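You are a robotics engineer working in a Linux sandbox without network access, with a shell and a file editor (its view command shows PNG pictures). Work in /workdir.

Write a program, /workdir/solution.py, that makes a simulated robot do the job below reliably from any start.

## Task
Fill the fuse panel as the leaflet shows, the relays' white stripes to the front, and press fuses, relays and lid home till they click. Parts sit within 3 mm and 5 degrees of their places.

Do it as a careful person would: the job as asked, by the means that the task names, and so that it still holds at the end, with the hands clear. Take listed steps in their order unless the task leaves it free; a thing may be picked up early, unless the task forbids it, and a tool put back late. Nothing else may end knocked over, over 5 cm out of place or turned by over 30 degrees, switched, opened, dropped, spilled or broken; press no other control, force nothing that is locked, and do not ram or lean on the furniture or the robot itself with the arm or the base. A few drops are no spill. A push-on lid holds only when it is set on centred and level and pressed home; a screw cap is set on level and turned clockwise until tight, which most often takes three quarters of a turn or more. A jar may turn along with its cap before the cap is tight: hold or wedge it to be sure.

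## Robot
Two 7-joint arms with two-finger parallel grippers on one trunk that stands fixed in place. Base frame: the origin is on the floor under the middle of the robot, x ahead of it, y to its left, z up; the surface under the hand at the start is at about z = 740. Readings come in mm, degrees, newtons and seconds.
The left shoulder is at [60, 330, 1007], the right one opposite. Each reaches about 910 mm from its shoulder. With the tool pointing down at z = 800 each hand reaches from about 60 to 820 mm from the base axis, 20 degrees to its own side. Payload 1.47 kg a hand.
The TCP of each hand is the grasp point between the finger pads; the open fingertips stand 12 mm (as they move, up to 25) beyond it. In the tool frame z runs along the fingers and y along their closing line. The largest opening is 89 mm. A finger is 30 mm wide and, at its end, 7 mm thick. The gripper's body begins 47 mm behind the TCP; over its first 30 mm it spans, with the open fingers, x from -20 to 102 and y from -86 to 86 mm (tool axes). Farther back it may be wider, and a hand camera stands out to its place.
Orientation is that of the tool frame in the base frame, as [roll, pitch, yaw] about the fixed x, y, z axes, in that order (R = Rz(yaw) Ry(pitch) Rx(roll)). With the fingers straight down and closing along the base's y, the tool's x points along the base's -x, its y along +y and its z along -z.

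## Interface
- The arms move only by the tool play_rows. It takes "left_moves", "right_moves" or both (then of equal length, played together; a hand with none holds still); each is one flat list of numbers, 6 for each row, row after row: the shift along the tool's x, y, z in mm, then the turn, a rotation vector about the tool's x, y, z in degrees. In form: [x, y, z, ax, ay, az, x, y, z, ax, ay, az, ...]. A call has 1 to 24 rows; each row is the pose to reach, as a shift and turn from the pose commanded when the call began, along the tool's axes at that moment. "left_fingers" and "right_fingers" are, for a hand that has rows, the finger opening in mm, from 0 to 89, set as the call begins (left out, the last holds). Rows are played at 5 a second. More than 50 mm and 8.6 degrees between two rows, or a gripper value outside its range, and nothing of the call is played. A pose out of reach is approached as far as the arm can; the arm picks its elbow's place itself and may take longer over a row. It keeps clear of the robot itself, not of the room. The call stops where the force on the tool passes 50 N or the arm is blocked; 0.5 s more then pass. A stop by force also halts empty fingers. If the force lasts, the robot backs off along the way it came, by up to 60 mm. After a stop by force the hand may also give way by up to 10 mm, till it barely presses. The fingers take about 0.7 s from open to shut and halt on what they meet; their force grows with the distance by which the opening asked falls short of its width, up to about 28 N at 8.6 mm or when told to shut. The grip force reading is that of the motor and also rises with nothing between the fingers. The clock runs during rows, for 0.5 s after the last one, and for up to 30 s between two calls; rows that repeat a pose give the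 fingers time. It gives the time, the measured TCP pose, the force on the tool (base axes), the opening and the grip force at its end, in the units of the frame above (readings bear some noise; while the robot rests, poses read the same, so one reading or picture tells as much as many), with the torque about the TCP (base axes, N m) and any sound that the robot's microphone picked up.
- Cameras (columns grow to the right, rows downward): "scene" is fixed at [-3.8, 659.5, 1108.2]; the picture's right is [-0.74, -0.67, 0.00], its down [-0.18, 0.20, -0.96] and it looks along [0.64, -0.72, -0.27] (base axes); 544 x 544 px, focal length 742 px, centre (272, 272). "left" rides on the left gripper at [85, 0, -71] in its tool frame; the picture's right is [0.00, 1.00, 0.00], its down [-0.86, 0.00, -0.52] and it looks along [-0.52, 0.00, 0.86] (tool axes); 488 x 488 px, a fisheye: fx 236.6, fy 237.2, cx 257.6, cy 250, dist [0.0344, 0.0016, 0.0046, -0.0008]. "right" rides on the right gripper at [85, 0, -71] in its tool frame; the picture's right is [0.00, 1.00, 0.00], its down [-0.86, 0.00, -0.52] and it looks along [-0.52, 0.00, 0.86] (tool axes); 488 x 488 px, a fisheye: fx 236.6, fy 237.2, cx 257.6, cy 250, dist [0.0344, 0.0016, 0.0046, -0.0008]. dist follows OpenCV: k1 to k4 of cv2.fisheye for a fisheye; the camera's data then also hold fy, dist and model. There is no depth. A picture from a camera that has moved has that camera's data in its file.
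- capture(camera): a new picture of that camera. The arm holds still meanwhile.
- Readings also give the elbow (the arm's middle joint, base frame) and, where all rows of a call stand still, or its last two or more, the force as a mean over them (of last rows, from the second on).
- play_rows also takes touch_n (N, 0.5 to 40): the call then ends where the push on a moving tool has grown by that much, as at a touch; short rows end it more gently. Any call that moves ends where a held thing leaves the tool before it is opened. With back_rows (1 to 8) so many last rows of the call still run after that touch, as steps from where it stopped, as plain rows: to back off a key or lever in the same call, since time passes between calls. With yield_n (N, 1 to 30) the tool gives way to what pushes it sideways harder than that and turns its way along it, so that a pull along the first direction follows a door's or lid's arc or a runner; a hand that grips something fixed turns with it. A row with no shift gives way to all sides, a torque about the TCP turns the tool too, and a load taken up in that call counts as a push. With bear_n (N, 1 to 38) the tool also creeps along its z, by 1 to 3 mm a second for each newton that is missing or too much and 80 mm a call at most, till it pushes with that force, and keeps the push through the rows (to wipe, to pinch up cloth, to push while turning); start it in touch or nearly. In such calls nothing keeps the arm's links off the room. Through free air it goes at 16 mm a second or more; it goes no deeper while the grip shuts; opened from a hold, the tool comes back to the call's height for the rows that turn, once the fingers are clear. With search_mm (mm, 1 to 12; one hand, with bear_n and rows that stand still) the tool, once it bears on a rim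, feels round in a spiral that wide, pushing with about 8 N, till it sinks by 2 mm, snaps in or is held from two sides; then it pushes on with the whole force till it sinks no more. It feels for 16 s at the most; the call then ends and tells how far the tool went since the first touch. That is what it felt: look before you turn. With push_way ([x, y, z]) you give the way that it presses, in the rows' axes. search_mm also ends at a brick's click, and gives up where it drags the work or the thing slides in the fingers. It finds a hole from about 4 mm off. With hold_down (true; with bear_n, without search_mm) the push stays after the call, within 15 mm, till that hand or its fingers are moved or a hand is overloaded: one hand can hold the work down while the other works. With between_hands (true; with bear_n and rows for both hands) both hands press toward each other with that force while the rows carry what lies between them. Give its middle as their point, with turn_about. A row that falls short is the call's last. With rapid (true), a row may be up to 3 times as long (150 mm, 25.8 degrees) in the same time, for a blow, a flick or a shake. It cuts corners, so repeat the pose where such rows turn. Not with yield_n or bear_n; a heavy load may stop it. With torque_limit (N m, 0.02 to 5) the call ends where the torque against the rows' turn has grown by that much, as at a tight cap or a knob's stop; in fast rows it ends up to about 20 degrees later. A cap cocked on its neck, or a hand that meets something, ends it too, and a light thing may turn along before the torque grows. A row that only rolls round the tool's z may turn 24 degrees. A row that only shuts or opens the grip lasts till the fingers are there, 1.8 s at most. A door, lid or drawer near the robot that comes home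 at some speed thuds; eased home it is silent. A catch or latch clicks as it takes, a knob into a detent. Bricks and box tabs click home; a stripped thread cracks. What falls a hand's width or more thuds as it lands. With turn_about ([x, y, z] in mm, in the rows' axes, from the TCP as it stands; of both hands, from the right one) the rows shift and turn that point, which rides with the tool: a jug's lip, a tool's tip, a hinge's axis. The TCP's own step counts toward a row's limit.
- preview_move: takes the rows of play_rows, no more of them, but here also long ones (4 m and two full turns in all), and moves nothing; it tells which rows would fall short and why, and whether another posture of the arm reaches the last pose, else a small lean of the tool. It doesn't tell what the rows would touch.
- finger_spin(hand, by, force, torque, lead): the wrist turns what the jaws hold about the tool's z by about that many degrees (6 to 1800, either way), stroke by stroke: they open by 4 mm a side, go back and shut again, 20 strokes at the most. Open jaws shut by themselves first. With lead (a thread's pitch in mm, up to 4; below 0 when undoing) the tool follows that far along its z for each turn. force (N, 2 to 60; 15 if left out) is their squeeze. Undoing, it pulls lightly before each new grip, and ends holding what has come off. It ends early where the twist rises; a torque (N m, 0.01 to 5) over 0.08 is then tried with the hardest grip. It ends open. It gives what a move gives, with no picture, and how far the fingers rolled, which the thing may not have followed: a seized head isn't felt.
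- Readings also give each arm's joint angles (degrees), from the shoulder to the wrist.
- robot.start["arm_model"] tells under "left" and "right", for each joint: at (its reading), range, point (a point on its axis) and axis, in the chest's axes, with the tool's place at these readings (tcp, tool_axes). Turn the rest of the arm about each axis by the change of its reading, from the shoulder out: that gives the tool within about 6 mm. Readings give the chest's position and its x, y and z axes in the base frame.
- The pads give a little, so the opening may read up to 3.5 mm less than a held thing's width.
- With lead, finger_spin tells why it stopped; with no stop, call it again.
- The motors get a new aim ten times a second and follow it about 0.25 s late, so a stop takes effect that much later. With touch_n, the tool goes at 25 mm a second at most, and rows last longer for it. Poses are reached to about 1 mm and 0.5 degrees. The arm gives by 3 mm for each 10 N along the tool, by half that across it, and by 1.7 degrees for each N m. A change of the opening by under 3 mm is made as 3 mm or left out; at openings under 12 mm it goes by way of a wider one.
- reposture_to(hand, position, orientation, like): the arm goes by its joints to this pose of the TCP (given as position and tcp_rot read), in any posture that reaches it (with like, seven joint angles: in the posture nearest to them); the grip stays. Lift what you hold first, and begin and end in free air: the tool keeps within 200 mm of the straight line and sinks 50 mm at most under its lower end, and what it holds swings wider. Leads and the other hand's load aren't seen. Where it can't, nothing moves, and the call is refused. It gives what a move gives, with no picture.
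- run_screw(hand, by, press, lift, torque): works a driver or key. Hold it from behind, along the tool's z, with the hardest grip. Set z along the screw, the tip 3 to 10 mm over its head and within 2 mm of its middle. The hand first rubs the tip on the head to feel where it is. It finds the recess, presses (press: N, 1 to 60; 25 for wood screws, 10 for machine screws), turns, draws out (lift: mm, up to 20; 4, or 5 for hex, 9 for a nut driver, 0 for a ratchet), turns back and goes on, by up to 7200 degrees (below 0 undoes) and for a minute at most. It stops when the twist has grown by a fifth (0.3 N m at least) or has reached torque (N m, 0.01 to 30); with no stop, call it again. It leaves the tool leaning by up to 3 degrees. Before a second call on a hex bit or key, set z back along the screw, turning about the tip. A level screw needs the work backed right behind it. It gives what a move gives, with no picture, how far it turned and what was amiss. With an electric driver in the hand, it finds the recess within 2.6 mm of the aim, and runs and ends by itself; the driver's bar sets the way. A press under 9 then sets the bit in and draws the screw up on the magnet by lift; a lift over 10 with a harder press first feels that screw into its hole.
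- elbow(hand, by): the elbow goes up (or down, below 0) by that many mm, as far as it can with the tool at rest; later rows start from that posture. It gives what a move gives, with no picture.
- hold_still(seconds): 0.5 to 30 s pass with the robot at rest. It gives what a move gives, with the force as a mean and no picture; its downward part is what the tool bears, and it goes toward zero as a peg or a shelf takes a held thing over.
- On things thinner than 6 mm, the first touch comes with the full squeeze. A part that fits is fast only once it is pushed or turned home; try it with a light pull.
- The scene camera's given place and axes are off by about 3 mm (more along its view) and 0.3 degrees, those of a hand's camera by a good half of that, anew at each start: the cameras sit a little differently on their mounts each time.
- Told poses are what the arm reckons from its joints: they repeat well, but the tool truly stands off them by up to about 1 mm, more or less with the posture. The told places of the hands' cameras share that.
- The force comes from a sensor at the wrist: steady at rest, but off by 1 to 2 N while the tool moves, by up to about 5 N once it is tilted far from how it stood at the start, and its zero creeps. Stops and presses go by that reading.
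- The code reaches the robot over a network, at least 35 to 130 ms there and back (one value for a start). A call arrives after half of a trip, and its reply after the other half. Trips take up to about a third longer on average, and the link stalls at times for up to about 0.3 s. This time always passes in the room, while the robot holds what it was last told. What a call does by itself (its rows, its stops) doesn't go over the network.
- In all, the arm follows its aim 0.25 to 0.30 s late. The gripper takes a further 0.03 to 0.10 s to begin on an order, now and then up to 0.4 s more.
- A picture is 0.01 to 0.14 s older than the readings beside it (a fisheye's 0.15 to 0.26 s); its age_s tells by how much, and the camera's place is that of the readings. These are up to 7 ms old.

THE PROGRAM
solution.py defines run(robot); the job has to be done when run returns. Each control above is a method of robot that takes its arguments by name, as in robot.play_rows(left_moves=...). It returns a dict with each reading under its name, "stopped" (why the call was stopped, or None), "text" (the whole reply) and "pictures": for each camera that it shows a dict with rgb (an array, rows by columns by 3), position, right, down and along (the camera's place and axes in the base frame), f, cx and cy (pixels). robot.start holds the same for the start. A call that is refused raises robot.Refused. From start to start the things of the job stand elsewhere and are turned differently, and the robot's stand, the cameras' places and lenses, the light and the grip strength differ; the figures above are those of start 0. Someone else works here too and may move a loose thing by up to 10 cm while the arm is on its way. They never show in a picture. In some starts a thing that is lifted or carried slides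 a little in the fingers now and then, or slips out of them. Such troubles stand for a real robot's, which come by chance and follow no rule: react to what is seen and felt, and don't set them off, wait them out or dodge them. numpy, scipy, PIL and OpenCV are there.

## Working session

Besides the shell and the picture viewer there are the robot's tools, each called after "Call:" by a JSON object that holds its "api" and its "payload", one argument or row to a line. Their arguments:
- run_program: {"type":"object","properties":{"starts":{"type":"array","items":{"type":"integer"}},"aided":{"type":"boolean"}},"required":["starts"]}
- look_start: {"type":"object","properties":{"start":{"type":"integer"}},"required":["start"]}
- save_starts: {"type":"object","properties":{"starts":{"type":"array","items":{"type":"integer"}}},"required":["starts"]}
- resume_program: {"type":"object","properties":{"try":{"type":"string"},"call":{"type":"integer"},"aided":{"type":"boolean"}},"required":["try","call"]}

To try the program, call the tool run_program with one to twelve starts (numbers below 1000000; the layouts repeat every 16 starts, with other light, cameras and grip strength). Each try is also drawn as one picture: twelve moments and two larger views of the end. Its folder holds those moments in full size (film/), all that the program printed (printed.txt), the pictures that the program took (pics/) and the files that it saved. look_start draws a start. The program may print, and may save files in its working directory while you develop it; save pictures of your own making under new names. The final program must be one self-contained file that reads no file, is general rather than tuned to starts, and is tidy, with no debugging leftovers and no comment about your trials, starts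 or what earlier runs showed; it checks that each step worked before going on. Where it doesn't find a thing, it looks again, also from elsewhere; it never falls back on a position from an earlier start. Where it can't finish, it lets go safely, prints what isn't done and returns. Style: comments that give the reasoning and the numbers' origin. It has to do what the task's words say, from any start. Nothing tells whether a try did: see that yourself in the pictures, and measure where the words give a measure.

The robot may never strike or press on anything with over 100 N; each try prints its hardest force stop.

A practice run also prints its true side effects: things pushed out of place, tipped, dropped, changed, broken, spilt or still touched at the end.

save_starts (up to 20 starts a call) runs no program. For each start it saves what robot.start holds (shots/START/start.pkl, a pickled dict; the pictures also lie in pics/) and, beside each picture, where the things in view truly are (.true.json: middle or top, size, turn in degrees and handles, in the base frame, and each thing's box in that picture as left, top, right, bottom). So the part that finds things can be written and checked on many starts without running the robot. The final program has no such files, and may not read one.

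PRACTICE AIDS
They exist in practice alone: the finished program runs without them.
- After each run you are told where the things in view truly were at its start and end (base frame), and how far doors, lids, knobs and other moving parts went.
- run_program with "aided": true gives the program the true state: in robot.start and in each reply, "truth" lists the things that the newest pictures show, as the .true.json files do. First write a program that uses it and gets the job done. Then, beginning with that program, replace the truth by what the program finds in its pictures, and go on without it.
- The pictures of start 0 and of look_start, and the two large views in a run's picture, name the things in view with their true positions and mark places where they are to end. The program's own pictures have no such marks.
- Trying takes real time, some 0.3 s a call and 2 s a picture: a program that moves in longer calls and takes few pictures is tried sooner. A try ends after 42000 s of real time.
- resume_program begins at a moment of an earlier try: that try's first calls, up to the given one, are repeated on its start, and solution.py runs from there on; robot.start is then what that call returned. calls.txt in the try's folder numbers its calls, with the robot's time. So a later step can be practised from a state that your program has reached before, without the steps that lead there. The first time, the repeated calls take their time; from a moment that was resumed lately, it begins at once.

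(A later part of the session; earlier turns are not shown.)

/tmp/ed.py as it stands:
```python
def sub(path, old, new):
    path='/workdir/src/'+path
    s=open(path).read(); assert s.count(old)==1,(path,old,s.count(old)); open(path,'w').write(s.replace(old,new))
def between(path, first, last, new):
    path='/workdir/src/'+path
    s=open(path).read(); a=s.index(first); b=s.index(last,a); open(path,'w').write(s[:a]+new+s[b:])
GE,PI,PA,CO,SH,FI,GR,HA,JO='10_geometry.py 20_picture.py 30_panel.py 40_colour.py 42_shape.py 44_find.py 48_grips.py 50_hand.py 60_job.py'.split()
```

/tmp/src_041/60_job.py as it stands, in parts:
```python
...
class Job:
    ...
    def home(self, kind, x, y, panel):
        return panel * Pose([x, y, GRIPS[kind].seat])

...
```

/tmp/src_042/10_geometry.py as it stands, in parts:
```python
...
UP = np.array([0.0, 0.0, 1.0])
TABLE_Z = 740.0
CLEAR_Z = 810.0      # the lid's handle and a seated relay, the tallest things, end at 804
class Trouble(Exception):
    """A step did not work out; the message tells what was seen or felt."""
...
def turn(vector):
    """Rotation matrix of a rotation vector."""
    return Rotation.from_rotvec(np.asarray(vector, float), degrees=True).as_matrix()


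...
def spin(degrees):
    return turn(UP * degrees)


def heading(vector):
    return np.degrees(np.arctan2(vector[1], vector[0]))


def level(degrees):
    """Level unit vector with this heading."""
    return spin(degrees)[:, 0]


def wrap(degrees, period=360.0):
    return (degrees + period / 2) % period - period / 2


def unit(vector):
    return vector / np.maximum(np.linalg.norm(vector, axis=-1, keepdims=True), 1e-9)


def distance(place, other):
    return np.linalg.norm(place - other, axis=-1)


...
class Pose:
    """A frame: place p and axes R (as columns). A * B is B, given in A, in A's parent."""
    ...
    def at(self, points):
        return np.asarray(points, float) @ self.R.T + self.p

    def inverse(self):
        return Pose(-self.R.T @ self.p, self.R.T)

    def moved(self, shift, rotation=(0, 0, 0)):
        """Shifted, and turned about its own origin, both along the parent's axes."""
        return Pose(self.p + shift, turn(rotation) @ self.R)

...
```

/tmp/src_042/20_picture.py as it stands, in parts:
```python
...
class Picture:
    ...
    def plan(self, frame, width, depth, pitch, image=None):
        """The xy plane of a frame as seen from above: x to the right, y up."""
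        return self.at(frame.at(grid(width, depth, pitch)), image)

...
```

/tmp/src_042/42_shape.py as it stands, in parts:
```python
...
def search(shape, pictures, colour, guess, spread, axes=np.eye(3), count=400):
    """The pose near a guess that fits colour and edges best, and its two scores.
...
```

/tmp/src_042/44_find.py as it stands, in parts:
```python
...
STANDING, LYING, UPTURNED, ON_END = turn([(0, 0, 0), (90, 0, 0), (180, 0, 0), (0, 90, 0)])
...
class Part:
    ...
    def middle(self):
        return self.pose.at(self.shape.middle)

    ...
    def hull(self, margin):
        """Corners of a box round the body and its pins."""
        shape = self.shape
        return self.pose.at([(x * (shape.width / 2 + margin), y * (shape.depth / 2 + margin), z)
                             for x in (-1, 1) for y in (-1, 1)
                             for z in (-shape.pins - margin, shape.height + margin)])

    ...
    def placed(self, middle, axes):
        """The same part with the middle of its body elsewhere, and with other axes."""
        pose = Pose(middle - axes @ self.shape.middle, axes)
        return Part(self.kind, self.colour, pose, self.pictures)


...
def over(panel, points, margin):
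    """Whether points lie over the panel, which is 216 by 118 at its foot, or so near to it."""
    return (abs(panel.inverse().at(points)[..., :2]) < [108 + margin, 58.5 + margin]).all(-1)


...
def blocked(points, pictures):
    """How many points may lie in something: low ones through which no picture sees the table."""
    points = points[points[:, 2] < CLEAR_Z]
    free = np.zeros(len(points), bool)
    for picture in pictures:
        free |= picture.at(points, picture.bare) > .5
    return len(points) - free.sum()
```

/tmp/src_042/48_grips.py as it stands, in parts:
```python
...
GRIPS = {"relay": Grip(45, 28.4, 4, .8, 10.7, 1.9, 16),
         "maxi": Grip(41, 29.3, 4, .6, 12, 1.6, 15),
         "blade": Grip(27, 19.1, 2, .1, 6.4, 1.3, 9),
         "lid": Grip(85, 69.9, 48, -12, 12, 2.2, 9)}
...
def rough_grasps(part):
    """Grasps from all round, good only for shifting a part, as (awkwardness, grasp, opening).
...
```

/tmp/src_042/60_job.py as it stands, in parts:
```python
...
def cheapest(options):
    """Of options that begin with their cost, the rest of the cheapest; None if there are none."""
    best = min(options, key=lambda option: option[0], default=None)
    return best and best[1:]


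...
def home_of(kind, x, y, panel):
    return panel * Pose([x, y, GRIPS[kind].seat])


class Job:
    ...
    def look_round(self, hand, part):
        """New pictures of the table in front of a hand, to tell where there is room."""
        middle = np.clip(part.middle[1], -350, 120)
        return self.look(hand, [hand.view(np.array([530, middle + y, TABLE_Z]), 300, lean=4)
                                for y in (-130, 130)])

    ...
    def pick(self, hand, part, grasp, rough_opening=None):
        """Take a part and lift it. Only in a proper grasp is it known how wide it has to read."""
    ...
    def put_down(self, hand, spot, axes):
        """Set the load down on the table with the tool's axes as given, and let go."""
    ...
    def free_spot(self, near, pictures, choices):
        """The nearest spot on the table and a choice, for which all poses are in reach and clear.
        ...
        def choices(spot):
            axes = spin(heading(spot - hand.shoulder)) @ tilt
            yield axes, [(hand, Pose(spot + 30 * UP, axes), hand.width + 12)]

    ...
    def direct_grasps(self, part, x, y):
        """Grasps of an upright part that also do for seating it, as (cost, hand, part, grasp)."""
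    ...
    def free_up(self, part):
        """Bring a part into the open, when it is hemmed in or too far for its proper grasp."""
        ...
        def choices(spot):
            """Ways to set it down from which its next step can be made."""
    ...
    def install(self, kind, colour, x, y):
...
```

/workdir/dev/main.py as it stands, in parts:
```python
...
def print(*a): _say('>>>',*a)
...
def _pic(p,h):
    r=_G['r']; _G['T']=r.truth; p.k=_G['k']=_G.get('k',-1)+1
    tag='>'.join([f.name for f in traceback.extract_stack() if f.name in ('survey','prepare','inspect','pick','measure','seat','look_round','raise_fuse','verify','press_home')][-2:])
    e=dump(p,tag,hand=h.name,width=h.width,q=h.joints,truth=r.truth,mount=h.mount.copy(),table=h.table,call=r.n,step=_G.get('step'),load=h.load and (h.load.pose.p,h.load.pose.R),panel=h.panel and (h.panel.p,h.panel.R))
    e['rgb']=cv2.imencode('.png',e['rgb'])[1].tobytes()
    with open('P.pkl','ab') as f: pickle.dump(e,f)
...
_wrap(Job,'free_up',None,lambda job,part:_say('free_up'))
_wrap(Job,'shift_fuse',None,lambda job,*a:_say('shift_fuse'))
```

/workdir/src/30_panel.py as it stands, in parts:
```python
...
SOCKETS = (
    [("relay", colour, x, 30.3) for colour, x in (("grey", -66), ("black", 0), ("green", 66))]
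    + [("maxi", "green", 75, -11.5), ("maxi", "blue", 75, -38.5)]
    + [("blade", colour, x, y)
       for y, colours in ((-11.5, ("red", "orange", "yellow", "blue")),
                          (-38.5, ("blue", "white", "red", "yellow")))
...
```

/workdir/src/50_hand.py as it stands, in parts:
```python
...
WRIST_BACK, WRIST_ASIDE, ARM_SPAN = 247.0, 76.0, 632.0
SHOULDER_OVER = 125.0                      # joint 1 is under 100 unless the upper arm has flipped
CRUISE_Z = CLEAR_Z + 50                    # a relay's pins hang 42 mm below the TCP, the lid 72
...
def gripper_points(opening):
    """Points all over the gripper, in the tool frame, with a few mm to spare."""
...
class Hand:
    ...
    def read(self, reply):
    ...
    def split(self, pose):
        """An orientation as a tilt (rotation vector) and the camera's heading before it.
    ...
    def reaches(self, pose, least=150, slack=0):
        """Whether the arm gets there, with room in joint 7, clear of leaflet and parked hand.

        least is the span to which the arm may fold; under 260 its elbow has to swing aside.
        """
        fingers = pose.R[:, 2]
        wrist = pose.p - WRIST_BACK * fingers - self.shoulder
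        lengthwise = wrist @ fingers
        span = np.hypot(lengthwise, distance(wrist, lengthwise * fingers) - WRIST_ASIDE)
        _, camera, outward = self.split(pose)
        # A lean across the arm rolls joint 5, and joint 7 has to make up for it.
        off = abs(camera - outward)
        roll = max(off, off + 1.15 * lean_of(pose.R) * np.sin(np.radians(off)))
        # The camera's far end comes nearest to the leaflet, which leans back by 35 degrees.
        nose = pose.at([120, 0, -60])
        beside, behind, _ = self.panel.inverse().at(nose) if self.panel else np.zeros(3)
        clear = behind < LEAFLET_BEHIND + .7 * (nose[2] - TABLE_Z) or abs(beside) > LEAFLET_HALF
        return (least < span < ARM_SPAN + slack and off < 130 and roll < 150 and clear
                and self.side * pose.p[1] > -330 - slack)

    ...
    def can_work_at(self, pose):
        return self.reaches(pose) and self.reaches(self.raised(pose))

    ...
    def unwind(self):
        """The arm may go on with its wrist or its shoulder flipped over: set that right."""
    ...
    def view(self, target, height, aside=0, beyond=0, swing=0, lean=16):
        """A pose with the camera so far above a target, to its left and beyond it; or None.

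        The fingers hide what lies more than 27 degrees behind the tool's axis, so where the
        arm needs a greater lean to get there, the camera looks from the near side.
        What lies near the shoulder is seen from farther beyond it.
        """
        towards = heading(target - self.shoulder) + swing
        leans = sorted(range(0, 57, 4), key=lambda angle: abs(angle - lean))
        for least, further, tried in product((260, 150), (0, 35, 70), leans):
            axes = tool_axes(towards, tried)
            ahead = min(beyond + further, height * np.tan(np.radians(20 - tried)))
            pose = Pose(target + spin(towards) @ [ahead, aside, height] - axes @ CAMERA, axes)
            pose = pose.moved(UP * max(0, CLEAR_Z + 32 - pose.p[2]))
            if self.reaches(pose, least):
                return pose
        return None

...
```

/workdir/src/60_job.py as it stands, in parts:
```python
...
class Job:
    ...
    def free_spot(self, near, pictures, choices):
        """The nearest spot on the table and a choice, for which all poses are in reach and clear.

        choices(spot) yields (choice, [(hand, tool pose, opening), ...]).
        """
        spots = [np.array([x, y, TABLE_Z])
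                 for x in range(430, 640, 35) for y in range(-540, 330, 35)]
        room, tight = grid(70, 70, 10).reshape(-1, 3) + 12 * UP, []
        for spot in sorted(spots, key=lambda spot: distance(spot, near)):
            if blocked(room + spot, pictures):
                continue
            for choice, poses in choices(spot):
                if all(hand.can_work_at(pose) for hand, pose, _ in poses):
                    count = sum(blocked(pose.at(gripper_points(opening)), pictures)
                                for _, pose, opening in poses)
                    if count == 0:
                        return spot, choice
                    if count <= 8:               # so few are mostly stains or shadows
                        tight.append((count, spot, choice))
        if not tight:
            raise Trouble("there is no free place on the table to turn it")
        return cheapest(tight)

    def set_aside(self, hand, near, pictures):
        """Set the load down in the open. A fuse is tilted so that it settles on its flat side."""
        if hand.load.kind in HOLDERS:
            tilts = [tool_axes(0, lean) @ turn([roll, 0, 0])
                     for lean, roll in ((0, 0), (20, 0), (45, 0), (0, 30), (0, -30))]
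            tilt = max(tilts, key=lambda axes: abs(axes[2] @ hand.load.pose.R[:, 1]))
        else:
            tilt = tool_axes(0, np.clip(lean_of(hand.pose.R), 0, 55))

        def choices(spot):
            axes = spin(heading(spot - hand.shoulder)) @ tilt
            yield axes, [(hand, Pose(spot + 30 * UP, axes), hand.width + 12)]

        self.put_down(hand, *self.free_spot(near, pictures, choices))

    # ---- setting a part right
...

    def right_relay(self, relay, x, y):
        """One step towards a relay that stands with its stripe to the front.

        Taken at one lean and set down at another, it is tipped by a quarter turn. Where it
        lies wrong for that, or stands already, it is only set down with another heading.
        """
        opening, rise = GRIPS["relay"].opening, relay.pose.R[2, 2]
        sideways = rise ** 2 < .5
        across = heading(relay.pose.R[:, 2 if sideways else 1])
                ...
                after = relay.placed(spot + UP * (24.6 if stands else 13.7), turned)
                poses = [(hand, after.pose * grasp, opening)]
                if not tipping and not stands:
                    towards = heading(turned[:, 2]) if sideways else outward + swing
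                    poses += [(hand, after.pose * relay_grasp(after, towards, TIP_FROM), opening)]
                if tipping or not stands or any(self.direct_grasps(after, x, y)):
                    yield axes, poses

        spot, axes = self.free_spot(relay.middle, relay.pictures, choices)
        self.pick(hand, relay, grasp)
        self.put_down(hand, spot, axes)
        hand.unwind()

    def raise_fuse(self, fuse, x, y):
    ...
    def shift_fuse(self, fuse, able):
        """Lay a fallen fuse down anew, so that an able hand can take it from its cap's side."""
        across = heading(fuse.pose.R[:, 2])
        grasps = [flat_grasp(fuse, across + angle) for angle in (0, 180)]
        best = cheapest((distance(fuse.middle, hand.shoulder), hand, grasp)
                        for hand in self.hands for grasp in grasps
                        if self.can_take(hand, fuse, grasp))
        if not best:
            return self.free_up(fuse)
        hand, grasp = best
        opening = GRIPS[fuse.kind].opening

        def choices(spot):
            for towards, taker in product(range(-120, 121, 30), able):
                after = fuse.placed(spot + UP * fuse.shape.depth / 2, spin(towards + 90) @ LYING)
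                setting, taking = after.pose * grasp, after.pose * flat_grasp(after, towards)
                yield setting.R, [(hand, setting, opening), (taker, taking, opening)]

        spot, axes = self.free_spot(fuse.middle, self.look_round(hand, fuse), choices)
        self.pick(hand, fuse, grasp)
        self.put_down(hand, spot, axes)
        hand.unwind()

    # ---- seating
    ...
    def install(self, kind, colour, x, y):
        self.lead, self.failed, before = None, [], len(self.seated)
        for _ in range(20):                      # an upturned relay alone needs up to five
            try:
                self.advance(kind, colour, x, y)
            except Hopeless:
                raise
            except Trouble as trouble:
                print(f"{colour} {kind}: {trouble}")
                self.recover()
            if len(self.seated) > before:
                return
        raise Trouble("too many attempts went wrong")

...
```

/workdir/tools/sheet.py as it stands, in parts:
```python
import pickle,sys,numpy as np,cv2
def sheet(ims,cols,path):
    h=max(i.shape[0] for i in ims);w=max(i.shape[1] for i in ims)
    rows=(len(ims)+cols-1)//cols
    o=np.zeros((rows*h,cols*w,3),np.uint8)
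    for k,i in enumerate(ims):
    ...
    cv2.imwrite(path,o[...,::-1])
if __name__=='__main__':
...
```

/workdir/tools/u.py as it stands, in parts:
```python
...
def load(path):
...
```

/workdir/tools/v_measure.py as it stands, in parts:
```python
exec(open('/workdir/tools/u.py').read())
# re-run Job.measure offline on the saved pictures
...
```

```bash
cd /workdir; cat > /tmp/e.py <<'E'
exec(open('/tmp/ed.py').read())
sub(HA,'''SHOULDER_OVER = 125.0 ''','''ARM_EASY = 270.0                           # folded further, it has to swing its elbow aside
SHOULDER_OVER = 125.0 ''')
sub(HA,'''        least is the span to which the arm may fold; under 260 its elbow has to swing aside.
''','''        least is the span to which the arm may fold.
''')
sub(HA,'product((260, 150), (0, 35, 70), leans)','product((ARM_EASY, 150), (0, 35, 70), leans)')
sub(JO,'''        choices(spot) yields (choice, [(hand, tool pose, opening), ...]).
''','''        choices(spot) yields (choice, [(hand, tool pose, opening), ...]). Gives None if there
        is no such spot. A tightly folded arm may not get quite down, so that is second best.
''')
sub(JO,'''                    count = sum(blocked(pose.at(gripper_points(opening)), pictures)
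                                for _, pose, opening in poses)
''','''                    count = sum(blocked(pose.at(gripper_points(opening)), pictures)
                                + (not hand.reaches(pose, ARM_EASY))
                                for hand, pose, opening in poses)
''')
sub(JO,'''        if not tight:
            raise Trouble("there is no free place on the table to turn it")
        return cheapest(tight)
''','''        return cheapest(tight)
''')
sub(JO,'''        self.put_down(hand, *self.free_spot(near, pictures, choices))
''','''        place = self.free_spot(near, pictures, choices)
        if not place:
            raise Trouble("there is no free place on the table")
        self.put_down(hand, *place)
''')
sub(JO,'''    def right_relay(self, relay, x, y):''','''    def relocate(self, hand, part, grasp, pictures, choices):
        """Take a part and set it down in one of the chosen ways; with no room for that, anyhow."""
        place = self.free_spot(part.middle, pictures, choices)
        if not place:
            return self.free_up(part)
        self.pick(hand, part, grasp)
        self.put_down(hand, *place)
        hand.unwind()

    def right_relay(self, relay, x, y):''')
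sub(JO,'''        spot, axes = self.free_spot(relay.middle, relay.pictures, choices)
        self.pick(hand, relay, grasp)
        self.put_down(hand, spot, axes)
        hand.unwind()
''','''        self.relocate(hand, relay, grasp, relay.pictures, choices)
''')
sub(JO,'''                after = fuse.placed(spot + UP * fuse.shape.depth / 2, spin(towards + 90) @ LYING)
''','''                after = fuse.placed(spot + UP * fuse.shape.depth / 2,
                                    spin(towards - across) @ fuse.pose.R)
''')
sub(JO,'''        spot, axes = self.free_spot(fuse.middle, self.look_round(hand, fuse), choices)
        self.pick(hand, fuse, grasp)
        self.put_down(hand, spot, axes)
        hand.unwind()
''','''        self.relocate(hand, fuse, grasp, self.look_round(hand, fuse), choices)
''')
E
python3 /tmp/e.py; ls shots | tr '\n' ' '; ls shots/0 shots/0/pics; python3 - <<'E'
import json,glob
T={}
for f in glob.glob('/workdir/shots/8/**/*.true.json',recursive=True):
    d=json.load(open(f)); d=d if isinstance(d,list) else d.get('things',d)
    for t in d: T[t['name'],tuple(t['centre'])]=t
for k,t in T.items():
    if 'blade' not in k[0]: print({a:b for a,b in t.items() if a not in('box',)})
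E
```

```text
0 1 10 11 12 13 14 15 2 3 4 5 6 7 8 9 shots/0:
pics
start.pkl

shots/0/pics:
000_left.json
000_left.png
000_left.true.json
000_right.json
000_right.png
000_right.true.json
000_scene.json
000_scene.png
000_scene.true.json
{'name': 'grey relay', 'centre': [517.0, -383.0, 759.0], 'size': [28.0, 28.0, 38.0], 'yaw': -66.0, 'tilt': 0, 'foot_top_z': [740.0, 778.0]}
{'name': 'black relay', 'centre': [455.0, -486.0, 759.0], 'size': [28.0, 28.0, 38.0], 'yaw': -122.0, 'tilt': 0, 'foot_top_z': [740.0, 778.0]}
{'name': 'green relay', 'centre': [549.0, -308.0, 759.0], 'size': [28.0, 28.0, 38.0], 'yaw': -107.0, 'tilt': 0, 'foot_top_z': [740.0, 778.0]}
{'name': 'green maxi fuse', 'centre': [736.0, 68.0, 764.0], 'size': [29.0, 9.0, 34.0], 'yaw': -76.0, 'tilt': 0, 'foot_top_z': [747.0, 782.0]}
{'name': 'blue maxi fuse', 'centre': [721.0, 126.0, 764.0], 'size': [29.0, 9.0, 34.0], 'yaw': -76.0, 'tilt': 0, 'foot_top_z': [747.0, 782.0]}
{'name': 'panel lid', 'centre': [699.0, -419.0, 772.0], 'size': [217.0, 119.0, 64.0], 'yaw': -119.0, 'tilt': 0, 'foot_top_z': [740.0, 804.0]}
{'name': 'long fuse holder', 'centre': [516.0, 138.0, 747.0], 'size': [190.0, 84.0, 14.0], 'yaw': -83.0, 'tilt': 0, 'foot_top_z': [740.0, 754.0]}
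{'name': 'short fuse holder', 'centre': [728.0, 97.0, 750.0], 'size': [130.0, 40.0, 20.0], 'yaw': -76.0, 'tilt': 0, 'foot_top_z': [740.0, 760.0]}
```

```bash
cd /workdir; cat > tools/plan.py <<'E'
# kinematic test of the planners: python3 tools/plan.py seed seconds
exec(open('/workdir/tools/u.py').read())
import json,time,collections
rng=np.random.default_rng(int(sys.argv[1])); T_END=time.time()+float(sys.argv[2])
PAN={0:(640,-30),1:(690,-80),2:(640,-180),3:(690,-30),4:(690,-30),5:(690,-30),6:(640,-80),7:(640,-30),8:(640,-130),9:(690,-130),10:(690,-30),11:(640,-80),12:(690,-180),13:(640,-80),14:(640,-30),15:(690,-30)}
def things(s):
    T={}
    for f in glob.glob('/workdir/shots/%d/pics/*.true.json'%s):
        d=json.load(open(f)); d=d if isinstance(d,list) else d.get('things',d)
        for t in d: T[t['name'],tuple(t['centre'])]=t
    return list(T.values())
W={}
def inside(points,m):
    bad=(points[:,0]<345)|(points[:,1]<-680)|(points[:,1]>450)
    for pose,half,top in W['boxes']:
        bad|=(abs(pose.inverse().at(points)[:,:2])<half+m).all(1)&(points[:,2]<top+25)
    return bad
def blocked(points,pictures):
    points=points[points[:,2]<CLEAR_Z]
    own=distance(points[:,:2],W['part'].middle[:2])<22 if W.get('own',True) else False
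    return int((inside(points,6)|own&(points[:,2]<765)).sum())
def hand(name,panel):
    h=Hand.__new__(Hand); h.name=name; h.side=1 if name=='left' else -1; h.shoulder=np.array([60.,330.*h.side,1007]); h.panel=panel; h.load=None; h.overview=[]; h.width=20; h.lost_at=None
    def go(goal,*a,**k):
        if not h.reaches(goal,slack=12): W['log'].append('UNREACHED')
        h.pose=goal
    h.travel=h.move=go; h.rise=h.unwind=lambda:None
    return h
def settle(part,spot):
    R=part.pose.R; k=np.argmax(abs(R[2])) if part.kind=='relay' or abs(R[2,1])<.3 else 1; v=R[:,k]*np.sign(R[2,k])
    R=turn(unit(np.cross(v,UP))*np.degrees(np.arccos(np.clip(v[2],-1,1))))@R
    if part.kind!='relay' and k!=1: R=turn(90*rng.choice([-1,1])*R[:,0])@R if k==2 else turn(90*R[:,2])@R
    z=(24.6 if R[2,2]>.5 else 13.7) if part.kind=='relay' else part.shape.depth/2
    return part.placed(np.array([*spot[:2]+rng.normal(0,2,2),TABLE_Z+z]),spin(rng.normal(0,2))@R)
class Sim(Job):
    def find(self,kind,colour):
        p=W['part']; R=p.pose.R
        if kind=='relay' and abs(R[2,2])<.5: R=spin(heading(R[:,2])+90)@LYING
        elif kind=='relay' and R[2,2]<0: R=R@spin(90*rng.integers(4))
        elif kind!='relay': R=R@spin(180*rng.integers(2))
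        return p.placed(p.middle,R)
    def look_round(self,h,p): return []
    def pick(self,h,part,grasp,rough=None):
        h.pose=part.pose*grasp; t=W['part']
        if h.pose.R[2,2]>-.4 or not h.can_work_at(h.pose): W['log'].append('BADPICK')
        h.load=part.placed(h.pose.inverse().at(part.middle)*[1,0,1],grasp.R.T); W['held']=h.pose.R.T@t.pose.R; W['log'].append('pick:'+h.name[0]); h.width=GRIPS[part.kind].width
    def put_down(self,h,spot,axes):
        t=W['part']; W['part']=settle(t.placed(t.middle,axes@W['held']),spot); h.load=None; W['log'].append('put(%d,%d)'%tuple(spot[:2]))
    def seat(self,h,x,y,doubt):
        load=h.load; home=home_of(load.kind,x,y,self.panel); pose=home*load.pose.inverse()
        if load.kind=='relay' and np.abs(pose.R@W['held']-home.R).max()>.2: W['log'].append('WRONGWAY')
        if not h.reaches(pose.moved(UP*25),slack=12): W['log'].append('NOHOVER')
        self.seated.append(Part(load.kind,load.colour,home)); h.load=None
    def recover(self): pass
for n in ('free_up','right_relay','raise_fuse','shift_fuse'):
    def w(n=n,f=getattr(Job,n)):
        def g(*a,**k): W['log'].append(n); return f(*a,**k)
        return g
    setattr(Sim,n,w())
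_p=print
def print(*a): W['log'].append('T:'+str(a[0]).split(': ')[-1])
C=collections.Counter(); N=collections.Counter()
while time.time()<T_END:
    s=int(rng.integers(16)); panel=Pose([*PAN[s],776],spin(-90)); i=int(rng.choice([0,1,2,3,4,5,8,9,12])); kind,colour,x,y=SOCKETS[i]
    B=[(Pose([*PAN[s],0],spin(-90)),np.array([120,59]),776 if i==0 else 804),(panel*Pose([60,96,0]),np.array([14,36]),768)]
    for t in things(s):
        if 'holder' in t['name'] or 'lid' in t['name'] or ('relay' in t['name'] and ['grey','black','green'].index(t['name'].split()[0])>i):
            B.append((Pose([*t['centre'][:2],0],spin(t['yaw'])),np.array(t['size'][:2])/2,t['foot_top_z'][1]+10*('holder' in t['name'])))
    W.update(boxes=B,log=[])
    for _ in range(200):
        p=np.array([rng.uniform(390,820),rng.uniform(-540,340),750.])
        if not inside(p[None],18).any() and (p[0]<PAN[s][0]+30 or p[1]>PAN[s][1]+120 and p[1]<260 and kind=='maxi'): break
    opts=[STANDING,LYING,UPTURNED,LYING@spin(90),LYING@spin(180)] if kind=='relay' else [LYING]
    part=Part(kind,colour,Pose(p,spin(rng.uniform(0,360))@opts[rng.integers(len(opts))])); W['part']=part=settle(part,p)
    job=Sim.__new__(Sim); job.hands=[hand('right',panel),hand('left',panel)]; job.panel=panel; job.failed=[]; job.lead=None
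    job.seated=[Part(k,c,home_of(k,a,b,panel)) for k,c,a,b in SOCKETS[:i]]; t0=time.time()
    try: job.install(kind,colour,x,y); out='ok'
    except Trouble as e: out=str(e)
    odd=[l for l in W['log'] if l.isupper() or l.startswith('T:')]; n=sum(l.startswith('pick') for l in W['log'])
    C[kind,out,bool(odd)]+=1; N[kind,n]+=1
    if out!='ok' or odd or n>5: _p(s,SOCKETS[i],p[:2].round(),'z',part.pose.R[:,2].round(1),out,'%.0fs'%(time.time()-t0),' '.join(W['log'])[:260],flush=True)
_p(sorted(C.items())); _p(sorted(N.items()))
E
(timeout 420 python3 tools/plan.py 1 240 > /tmp/p1.txt 2>&1 &) ; timeout 420 python3 tools/plan.py 2 240 > /tmp/p2.txt 2>&1; sleep 3; cat /tmp/p1.txt /tmp/p2.txt | cut -c1-380 | tail -60
```

```text
14 ('relay', 'black', 0, 30.3) [461. 282.] z [-0. -0. -1.] ok 0s right_relay pick:l put(465,195) right_relay pick:l put(500,125) right_relay pick:l put(430,125) right_relay pick:l put(430,195) right_relay pick:l put(500,125) pick:r
2 ('relay', 'grey', -66, 30.3) [ 666. -355.] z [-0. -0. -1.] ok 0s right_relay pick:r put(500,-330) right_relay pick:r put(535,-260) right_relay pick:r put(465,-260) right_relay pick:r put(535,-260) right_relay pick:r put(535,-330) pick:r
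0 ('relay', 'black', 0, 30.3) [ 627. -229.] z [-0. -0. -1.] ok 0s right_relay pick:r put(570,-295) right_relay pick:r put(570,-365) right_relay pick:r put(570,-435) right_relay pick:r put(570,-365) right_relay pick:r put(570,-295) pick:r
5 ('relay', 'black', 0, 30.3) [ 660. -233.] z [-0.  0. -1.] ok 0s right_relay pick:r put(605,-295) right_relay pick:r put(605,-365) right_relay pick:r put(605,-435) right_relay pick:r put(605,-365) right_relay pick:r put(605,-435) pick:r
[(('blade', 'ok', False), 5935), (('maxi', 'ok', False), 2978), (('relay', 'ok', False), 4473)]
[(('blade', 1), 4528), (('blade', 2), 1383), (('blade', 3), 24), (('maxi', 1), 1698), (('maxi', 2), 1160), (('maxi', 3), 115), (('maxi', 4), 5), (('relay', 1), 685), (('relay', 2), 897), (('relay', 3), 1712), (('relay', 4), 895), (('relay', 5), 244), (('relay', 6), 37), (('relay', 7), 3)]
9 ('relay', 'grey', -66, 30.3) [609. 271.] z [ 0. -0. -1.] ok 0s right_relay pick:l put(535,265) right_relay pick:l put(535,195) right_relay pick:l put(465,195) right_relay pick:l put(535,195) right_relay pick:l put(465,195) pick:l
5 ('relay', 'grey', -66, 30.3) [708. 325.] z [-0. -0. -1.] ok 0s right_relay pick:l put(500,300) right_relay pick:l put(535,160) right_relay pick:l put(465,160) right_relay pick:l put(535,160) right_relay pick:l put(535,90) pick:l
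8 ('relay', 'black', 0, 30.3) [668. 132.] z [-0. -0. -1.] ok 0s right_relay pick:l put(605,125) right_relay pick:l put(605,195) right_relay pick:l put(605,265) right_relay pick:l put(605,195) right_relay pick:l put(605,265) pick:l
0 ('relay', 'black', 0, 30.3) [393. 145.] z [-0.  0. -1.] ok 0s right_relay pick:l put(430,90) right_relay pick:l put(430,20) right_relay pick:l put(430,-50) right_relay pick:r put(500,-50) right_relay pick:r put(500,20) pick:r
8 ('relay', 'black', 0, 30.3) [ 590. -365.] z [ 0. -0. -1.] ok 0s right_relay pick:r put(535,-365) right_relay pick:r put(605,-365) right_relay pick:r put(535,-365) right_relay pick:r put(535,-435) right_relay pick:r put(535,-365) pick:r
12 ('relay', 'green', 66, 30.3) [ 667. -333.] z [-0.  0. -1.] ok 0s right_relay pick:r put(605,-365) right_relay pick:r put(535,-365) right_relay pick:r put(535,-295) right_relay pick:r put(535,-365) right_relay pick:r put(535,-435) right_relay pick:r put(535,-505) pick:r
4 ('relay', 'green', 66, 30.3) [ 520. -299.] z [-0. -0. -1.] ok 0s right_relay pick:r put(570,-295) right_relay pick:r put(500,-295) right_relay pick:r put(570,-295) right_relay pick:r put(570,-225) right_relay pick:r put(570,-295) pick:r
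3 ('relay', 'green', 66, 30.3) [662. 122.] z [ 0. -0. -1.] ok 0s right_relay pick:l put(605,230) right_relay pick:l put(535,20) right_relay pick:l put(465,20) right_relay pick:l put(535,20) right_relay pick:l put(535,-50) pick:l
1 ('relay', 'green', 66, 30.3) [520. 270.] z [ 0.6 -0.8  0. ] ok 0s right_relay pick:l put(465,265) right_relay pick:l put(465,195) right_relay pick:l put(465,265) right_relay pick:l put(500,125) right_relay pick:l put(430,125) pick:r
0 ('relay', 'grey', -66, 30.3) [ 469. -186.] z [ 0. -0. -1.] ok 0s right_relay pick:r put(535,-190) right_relay pick:r put(535,-260) right_relay pick:r put(535,-330) right_relay pick:r put(605,-330) right_relay pick:r put(535,-330) pick:r
14 ('relay', 'green', 66, 30.3) [ 604. -227.] z [ 0. -0. -1.] ok 0s right_relay pick:r put(535,-225) right_relay pick:r put(605,-225) right_relay pick:r put(535,-225) right_relay pick:r put(535,-155) right_relay pick:r put(535,-85) pick:l
15 ('relay', 'green', 66, 30.3) [ 646. -179.] z [-0.  0. -1.] ok 0s right_relay pick:r put(570,-190) right_relay pick:r put(570,-260) right_relay pick:r put(570,-330) right_relay pick:r put(570,-400) right_relay pick:r put(570,-330) pick:r
8 ('relay', 'grey', -66, 30.3) [ 479. -438.] z [-0. -0. -1.] ok 0s right_relay pick:r put(430,-400) right_relay pick:r put(535,-400) right_relay pick:r put(465,-400) right_relay pick:r put(535,-400) right_relay pick:r put(465,-400) pick:r
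12 ('relay', 'black', 0, 30.3) [633.  26.] z [-0. -0. -1.] ok 0s right_relay pick:l put(570,-50) right_relay pick:l put(570,-120) right_relay pick:r put(500,-120) right_relay pick:r put(570,-120) right_relay pick:r put(570,-50) pick:r
6 ('relay', 'black', 0, 30.3) [ 475. -334.] z [-0.  0. -1.] ok 0s right_relay pick:r put(535,-330) right_relay pick:r put(535,-400) right_relay pick:r put(535,-330) right_relay pick:r put(535,-260) right_relay pick:r put(605,-260) pick:r
6 ('relay', 'black', 0, 30.3) [ 449. -178.] z [ 0.  0. -1.] ok 0s right_relay pick:r put(465,-120) right_relay pick:r put(535,-120) right_relay pick:r put(465,-120) right_relay pick:r put(535,-120) right_relay pick:r put(465,-120) pick:l
9 ('relay', 'black', 0, 30.3) [ 672. -285.] z [ 0.  0. -1.] ok 0s right_relay pick:r put(570,-330) right_relay pick:r put(570,-400) right_relay pick:r put(570,-470) right_relay pick:r put(570,-400) right_relay pick:r put(570,-470) right_relay pick:r put(570,-400) pick:r
7 ('relay', 'black', 0, 30.3) [ 495. -247.] z [-0.  0. -1.] ok 0s right_relay pick:r put(500,-295) right_relay pick:r put(535,-365) right_relay pick:r put(535,-435) right_relay pick:r put(535,-505) right_relay pick:r put(465,-505) pick:r
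6 ('relay', 'green', 66, 30.3) [ 439. -315.] z [ 0.  0. -1.] ok 0s right_relay pick:r put(535,-330) right_relay pick:r put(535,-400) right_relay pick:r put(535,-470) right_relay pick:r put(535,-540) right_relay pick:r put(465,-540) pick:r
12 ('relay', 'green', 66, 30.3) [470. 101.] z [-0.  0. -1.] ok 0s right_relay pick:l put(465,20) right_relay pick:l put(465,90) right_relay pick:l put(465,20) right_relay pick:l put(465,-50) right_relay pick:r put(535,-50) pick:r
13 ('relay', 'green', 66, 30.3) [ 588. -333.] z [ 0. -0. -1.] ok 0s right_relay pick:r put(535,-330) right_relay pick:r put(535,-260) right_relay pick:r put(465,-260) right_relay pick:r put(535,-260) right_relay pick:r put(535,-190) right_relay pick:r put(535,-260) pick:r
8 ('relay', 'grey', -66, 30.3) [ 579. -389.] z [0. 1. 0.] ok 0s right_relay pick:r put(500,-365) right_relay pick:r put(500,-435) right_relay pick:r put(500,-365) right_relay pick:r put(430,-365) right_relay pick:r put(535,-400) right_relay pick:r put(535,-470) pick:r
8 ('relay', 'black', 0, 30.3) [ 490. -285.] z [ 0.  0. -1.] ok 0s right_relay pick:r put(500,-225) right_relay pick:r put(535,-155) right_relay pick:r put(465,-155) right_relay pick:r put(535,-155) right_relay pick:r put(535,-85) pick:l
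7 ('relay', 'grey', -66, 30.3) [ 561. -365.] z [ 0. -0. -1.] ok 0s right_relay pick:r put(500,-330) right_relay pick:r put(535,-470) right_relay pick:r put(465,-470) right_relay pick:r put(535,-470) right_relay pick:r put(535,-540) pick:r
14 ('relay', 'grey', -66, 30.3) [513. 168.] z [ 0. -0. -1.] ok 0s right_relay pick:l put(465,230) right_relay pick:l put(500,125) right_relay pick:l put(430,125) right_relay pick:l put(430,195) right_relay pick:l put(500,125) pick:l
11 ('relay', 'black', 0, 30.3) [ 444. -248.] z [ 0. -0. -1.] ok 0s right_relay pick:r put(500,-225) right_relay pick:r put(430,-225) right_relay pick:r put(535,-190) right_relay pick:r put(465,-190) right_relay pick:r put(535,-190) pick:r
6 ('relay', 'green', 66, 30.3) [ 551. -184.] z [ 0. -0. -1.] ok 0s right_relay pick:r put(500,-225) right_relay pick:r put(570,-260) right_relay pick:r put(500,-260) right_relay pick:r put(500,-330) right_relay pick:r put(570,-330) pick:r
13 ('relay', 'green', 66, 30.3) [649. 233.] z [-0.  0. -1.] ok 0s right_relay pick:l put(500,300) right_relay pick:l put(430,300) right_relay pick:l put(465,55) right_relay pick:l put(465,-15) right_relay pick:r put(465,-85) pick:r
2 ('relay', 'black', 0, 30.3) [ 460. -148.] z [-0. -0. -1.] ok 0s right_relay pick:r put(465,-225) right_relay pick:r put(465,-155) right_relay pick:r put(535,-155) right_relay pick:r put(465,-155) right_relay pick:r put(535,-155) pick:r
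7 ('relay', 'green', 66, 30.3) [619. 240.] z [-0.  0. -1.] ok 0s right_relay pick:l put(605,300) right_relay pick:l put(535,55) right_relay pick:l put(465,55) right_relay pick:l put(535,55) right_relay pick:l put(535,-15) pick:l
10 ('relay', 'green', 66, 30.3) [669. 109.] z [ 0. -0. -1.] ok 0s right_relay free_up pick:l put(570,-15) right_relay pick:r put(500,-15) right_relay pick:r put(500,-85) right_relay pick:r put(570,-85) right_relay pick:r put(570,-15) pick:r
14 ('relay', 'black', 0, 30.3) [636. 316.] z [ 0.  0. -1.] ok 0s right_relay pick:l put(465,300) right_relay pick:l put(500,125) right_relay pick:l put(430,125) right_relay pick:l put(430,55) right_relay pick:l put(500,55) pick:l
10 ('relay', 'green', 66, 30.3) [697. 141.] z [-0. -0. -1.] ok 0s right_relay pick:l put(570,300) right_relay pick:l put(500,300) right_relay pick:l put(570,300) right_relay pick:l put(500,300) right_relay pick:l put(570,300) right_relay pick:l put(500,300) pick:l
12 ('relay', 'grey', -66, 30.3) [ 565. -362.] z [ 0. -0. -1.] ok 0s right_relay pick:r put(570,-295) right_relay pick:r put(570,-225) right_relay pick:r put(570,-155) right_relay pick:r put(570,-225) right_relay pick:r put(570,-295) pick:r
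2 ('relay', 'black', 0, 30.3) [ 569. -454.] z [-0.  0. -1.] ok 0s right_relay pick:r put(500,-470) right_relay pick:r put(535,-540) right_relay pick:r put(465,-505) right_relay pick:r put(535,-505) right_relay pick:r put(465,-505) pick:r
7 ('relay', 'grey', -66, 30.3) [ 510. -394.] z [-0.  0. -1.] ok 0s right_relay pick:r put(500,-330) right_relay pick:r put(535,-470) right_relay pick:r put(465,-470) right_relay pick:r put(535,-470) right_relay pick:r put(535,-540) pick:r
11 ('relay', 'black', 0, 30.3) [460.  26.] z [-0.  0. -1.] ok 0s right_relay pick:l put(465,-50) right_relay pick:r put(535,-50) right_relay pick:r put(465,-50) right_relay pick:r put(465,-120) right_relay pick:r put(465,-50) pick:r
13 ('relay', 'green', 66, 30.3) [ 590. -287.] z [-0.  0. -1.] ok 0s right_relay pick:r put(535,-295) right_relay pick:r put(535,-225) right_relay pick:r put(535,-295) right_relay pick:r put(535,-225) right_relay pick:r put(465,-225) pick:l
8 ('relay', 'grey', -66, 30.3) [ 483. -539.] z [ 0. -0. -1.] ok 0s right_relay pick:r put(570,-540) right_relay pick:r put(535,-435) right_relay pick:r put(535,-505) right_relay pick:r put(535,-435) right_relay pick:r put(605,-365) pick:r
7 ('relay', 'grey', -66, 30.3) [ 418. -269.] z [ 0. -0. -1.] ok 0s right_relay pick:r put(430,-330) right_relay pick:r put(535,-295) right_relay pick:r put(465,-295) right_relay pick:r put(430,-155) right_relay pick:r put(535,-120) pick:l
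9 ('relay', 'black', 0, 30.3) [ 533. -432.] z [-0. -0. -1.] ok 0s right_relay pick:r put(535,-365) right_relay pick:r put(465,-365) right_relay pick:r put(535,-365) right_relay pick:r put(535,-435) right_relay pick:r put(535,-505) pick:r
4 ('relay', 'black', 0, 30.3) [ 559. -264.] z [ 0.  0. -1.] ok 0s right_relay pick:r put(500,-260) right_relay pick:r put(535,-190) right_relay pick:r put(535,-260) right_relay pick:r put(535,-190) right_relay pick:r put(465,-190) pick:r
10 ('relay', 'grey', -66, 30.3) [608. -35.] z [ 0.3 -0.9  0. ] ok 0s right_relay free_up pick:r put(535,-50) right_relay pick:r put(535,-120) right_relay pick:r put(535,-190) right_relay pick:r put(535,-260) right_relay pick:r put(465,-260) pick:l
2 ('relay', 'grey', -66, 30.3) [ 559. -113.] z [0.8 0.7 0. ] ok 0s right_relay free_up pick:r put(500,-155) right_relay pick:r put(500,-225) right_relay pick:r put(500,-155) right_relay pick:r put(535,-225) right_relay pick:r put(465,-225) pick:l
10 ('relay', 'black', 0, 30.3) [683. 331.] z [-0.  0. -1.] ok 0s right_relay pick:l put(570,300) right_relay pick:l put(500,300) right_relay pick:l put(465,55) right_relay pick:l put(465,-15) right_relay pick:r put(535,-15) pick:r
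11 ('relay', 'grey', -66, 30.3) [ 506. -321.] z [ 0. -0. -1.] ok 0s right_relay pick:r put(430,-330) right_relay pick:r put(430,-260) right_relay pick:r put(535,-190) right_relay pick:r put(465,-190) right_relay pick:r put(535,-190) pick:r
2 ('relay', 'grey', -66, 30.3) [ 581. -417.] z [ 0.  0. -1.] ok 0s right_relay pick:r put(500,-295) right_relay pick:r put(535,-225) right_relay pick:r put(465,-225) right_relay pick:r put(535,-225) right_relay pick:r put(535,-155) pick:l
8 ('relay', 'black', 0, 30.3) [660.  55.] z [-0. -0. -1.] ok 0s right_relay pick:l put(605,125) right_relay pick:l put(605,195) right_relay pick:l put(605,265) right_relay pick:l put(605,195) right_relay pick:l put(605,265) pick:l
4 ('relay', 'black', 0, 30.3) [ 589. -222.] z [ 0. -0. -1.] ok 0s right_relay pick:r put(535,-260) right_relay pick:r put(535,-190) right_relay pick:r put(535,-260) right_relay pick:r put(535,-190) right_relay pick:r put(465,-190) pick:r
15 ('relay', 'grey', -66, 30.3) [ 502. -292.] z [-0. -0. -1.] ok 0s right_relay pick:r put(430,-295) right_relay pick:r put(535,-295) right_relay pick:r put(465,-295) right_relay pick:r put(570,-295) right_relay pick:r put(500,-295) pick:r
8 ('relay', 'black', 0, 30.3) [ 608. -371.] z [ 0. -0. -1.] ok 0s right_relay pick:r put(535,-365) right_relay pick:r put(605,-365) right_relay pick:r put(535,-365) right_relay pick:r put(535,-435) right_relay pick:r put(465,-435) pick:r
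14 ('relay', 'green', 66, 30.3) [412. 239.] z [-0.  0. -1.] ok 0s right_relay pick:l put(465,230) right_relay pick:l put(500,125) right_relay pick:l put(430,125) right_relay pick:l put(430,195) right_relay pick:l put(500,125) pick:r
[(('blade', 'ok', False), 5909), (('maxi', 'ok', False), 3044), (('relay', 'ok', False), 4397)]
[(('blade', 1), 4435), (('blade', 2), 1454), (('blade', 3), 20), (('maxi', 1), 1711), (('maxi', 2), 1162), (('maxi', 3), 155), (('maxi', 4), 16), (('relay', 1), 647), (('relay', 2), 887), (('relay', 3), 1707), (('relay', 4), 864), (('relay', 5), 240), (('relay', 6), 47), (('relay', 7), 5)]
```

```bash
cd /workdir; cat > /tmp/e.py <<'E'
exec(open('/tmp/ed.py').read())
sub(JO,'''        for _ in range(20):                      # an upturned relay alone needs up to five''','''        for _ in range(30):                      # an upturned relay alone needs up to seven''')
E
python3 /tmp/e.py; cat > /tmp/a.py <<'E'
import sys; sys.argv=['x','1','0']
exec(open('/workdir/tools/plan.py').read())
for s in range(16):
    panel=Pose([*PAN[s],776],spin(-90)); line=[]
    for t in things(s):
        n=t['name'].split()
        if 'lid' in n: kind,x,y='lid',0,0; z=740
        elif 'maxi' in n: kind,x,y='maxi',75,-11.5; z=760
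        else: continue
        bad=[]; tot=0
        for r,a,dy in product((0,50,100),range(0,360,30),(-20,0,20)):
            p=np.array([*t['centre'][:2],z])+r*level(a)
            part=Part(kind,'dark' if kind=='lid' else n[0],Pose(p,spin(t['yaw']+dy)))
            if over(panel,part.hull(0),0).any(): continue
            job=Sim.__new__(Sim); job.hands=[hand('right',panel),hand('left',panel)]; job.panel=panel; job.failed=[]; job.seated=[]; tot+=1
            if not any(job.direct_grasps(part,x,y)):
                rough=kind!='lid' and any(h.can_work_at(part.pose*g) for _,g,_ in rough_grasps(part) for h in job.hands)
                bad.append(((r,a,dy),rough))
        line.append('%s%s %d/%d (no rough %d) %s'%(kind,t['centre'][:2],len(bad),tot,sum(not b[1] for b in bad),sorted({b[0][:2] for b in bad if not b[1]})))
    _p(s,' | '.join(line))
E
python3 /tmp/a.py | cut -c1-330; grep -h "no longer where" runs/0[34]*/trace.txt | sed 's/.*>>> //' | sort | uniq -c
```

```text
[]
[]
0 maxi[696.0, 168.0] 0/102 (no rough 0) [] | maxi[728.0, 219.0] 0/108 (no rough 0) [] | lid[714.0, -313.0] 0/103 (no rough 0) []
1 maxi[730.0, 88.0] 4/96 (no rough 0) [] | maxi[728.0, 148.0] 3/108 (no rough 0) [] | lid[781.0, -336.0] 0/98 (no rough 0) []
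2 maxi[799.0, 34.0] 14/108 (no rough 10) [(50, 30), (100, 0), (100, 30), (100, 330)] | maxi[770.0, 86.0] 7/108 (no rough 4) [(100, 0), (100, 330)] | lid[658.0, -505.0] 0/106 (no rough 0) []
3 maxi[798.0, 223.0] 4/108 (no rough 3) [(100, 0), (100, 30), (100, 330)] | maxi[773.0, 278.0] 1/108 (no rough 0) [] | lid[708.0, -272.0] 0/83 (no rough 0) []
4 maxi[754.0, 206.0] 1/108 (no rough 0) [] | maxi[764.0, 265.0] 0/108 (no rough 0) [] | lid[719.0, -295.0] 0/91 (no rough 0) []
5 maxi[818.0, 151.0] 9/108 (no rough 6) [(100, 0), (100, 330)] | maxi[828.0, 211.0] 5/108 (no rough 5) [(100, 0), (100, 330)] | lid[784.0, -288.0] 0/96 (no rough 0) []
6 maxi[797.0, 173.0] 3/108 (no rough 3) [(100, 0)] | maxi[812.0, 231.0] 6/108 (no rough 6) [(100, 0), (100, 330)] | lid[714.0, -343.0] 0/96 (no rough 0) []
7 maxi[644.0, 152.0] 2/99 (no rough 0) [] | maxi[680.0, 200.0] 2/108 (no rough 0) [] | lid[652.0, -334.0] 0/102 (no rough 0) []
8 maxi[736.0, 68.0] 0/105 (no rough 0) [] | maxi[721.0, 126.0] 0/108 (no rough 0) [] | lid[699.0, -419.0] 0/104 (no rough 0) []
9 maxi[742.0, 162.0] 0/108 (no rough 0) [] | maxi[740.0, 222.0] 0/108 (no rough 0) [] | lid[768.0, -441.0] 0/104 (no rough 0) []
10 maxi[702.0, 239.0] 0/108 (no rough 0) [] | maxi[664.0, 286.0] 0/108 (no rough 0) [] | lid[716.0, -285.0] 0/90 (no rough 0) []
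11 maxi[722.0, 99.0] 5/105 (no rough 0) [] | maxi[719.0, 159.0] 0/108 (no rough 0) [] | lid[692.0, -354.0] 0/97 (no rough 0) []
12 maxi[815.0, 34.0] 26/108 (no rough 18) [(50, 0), (50, 30), (50, 60), (50, 330), (100, 0), (100, 30), (100, 60), (100, 330)] | maxi[794.0, 90.0] 29/108 (no rough 8) [(100, 0), (100, 30), (100, 330)] | lid[748.0, -508.0] 3/107 (no rough 3) [(100, 0), (100, 300), (100, 330)]
13 maxi[729.0, 169.0] 1/108 (no rough 0) [] | maxi[702.0, 223.0] 0/108 (no rough 0) [] | lid[761.0, -362.0] 12/105 (no rough 12) [(50, 0), (50, 30), (50, 300), (50, 330), (100, 0), (100, 30), (100, 60), (100, 270), (100, 300), (100, 330)]
14 maxi[685.0, 165.0] 0/102 (no rough 0) [] | maxi[669.0, 222.0] 0/108 (no rough 0) [] | lid[686.0, -327.0] 0/102 (no rough 0) []
15 maxi[762.0, 171.0] 0/105 (no rough 0) [] | maxi[750.0, 229.0] 0/108 (no rough 0) [] | lid[716.0, -316.0] 0/101 (no rough 0) []
      2 black lid: it is no longer where it was seen
      4 black relay: it is no longer where it was seen
      7 blue maxi: it is no longer where it was seen
      2 green maxi: it is no longer where it was seen
      3 green relay: it is no longer where it was seen
      9 grey relay: it is no longer where it was seen
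      9 orange blade: it is no longer where it was seen
      9 red blade: it is no longer where it was seen
      1 white blade: it is no longer where it was seen
     28 yellow blade: it is no longer where it was seen
```

```bash
cd /workdir; cat > /tmp/a.py <<'E'
import sys; sys.argv=['x','1','0']
exec(open('/workdir/tools/plan.py').read())
import re
for f in sorted(glob.glob('/workdir/runs/0[34]*/trace.txt')):
    s=int(f.split('start')[1].split('/')[0]); T={t['name']:t for t in things(s%16)}; step=None; out=[]; first=True; pos=None
    for l in open(f):
        m=re.search(r'===== (\w+) (\w+)',l)
        if m: step=m.groups(); first=True; continue
        m=re.search(r'picked .* at (\S+) (\S+) \S+ yaw (\S+) tilt',l)
        if m and first and step:
            first=False; name='panel lid' if step[0]=='lid' else step[1]+' relay' if step[0]=='relay' else step[1]+' maxi fuse' if step[0]=='maxi' else None
            if name in T:
                d=np.array(m.groups()[:2],float)-T[name]['centre'][:2]
                if np.hypot(*d)>15: out.append('%s %s->%s dyaw %.0f'%(name,T[name]['centre'][:2],d.round(),wrap(float(m.group(3))-T[name]['yaw'],90)))
    if out: _p(f.split('/')[-2],s%16,out)
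E
python3 /tmp/a.py | cut -c1-250
```

```text
[]
[]
035_start11 11 ['black relay [478.0, -399.0]->[ 38. -56.] dyaw -6']
035_start14 14 ['black relay [468.0, -337.0]->[96.  7.] dyaw 27']
036_start101 5 ['grey relay [531.0, -202.0]->[12. 62.] dyaw 2']
036_start106 10 ['panel lid [716.0, -285.0]->[90. 26.] dyaw -2']
038_start203 11 ['black relay [478.0, -399.0]->[ 29. -11.] dyaw 3']
038_start204 12 ['black relay [593.0, -501.0]->[-71.  51.] dyaw -11']
039_start303 15 ['green relay [525.0, -219.0]->[ 20. -66.] dyaw -37']
040_start327 7 ['black relay [473.0, -384.0]->[ 66. -62.] dyaw 6']
041_start338 2 ['grey relay [470.0, -318.0]->[-36.  73.] dyaw -8']
043_start409 9 ['panel lid [768.0, -441.0]->[-29. -61.] dyaw -1']
043_start415 15 ['grey relay [570.0, -304.0]->[53. 59.] dyaw 33']
```

```bash
cd /workdir; cat src/*.py > solution.py; python3 -m py_compile solution.py && wc -l solution.py; awk 'length>100' solution.py | wc -l; python3 -m pyflakes solution.py 2>/dev/null; grep -nE "open\(|pickle|truth|import " solution.py; cp solution.py /tmp/final_044.py; rm -rf /tmp/src_044; cp -r src /tmp/src_044; df -h /workdir | tail -1
```

```text
1817 solution.py
0
16:from collections import namedtuple
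17:from contextlib import suppress
18:from itertools import product
20:import cv2
21:import numpy as np
22:from scipy.optimize import least_squares
23:from scipy.spatial.transform import Rotation
/dev/vda        252G  9.8G   72G  12% /
```

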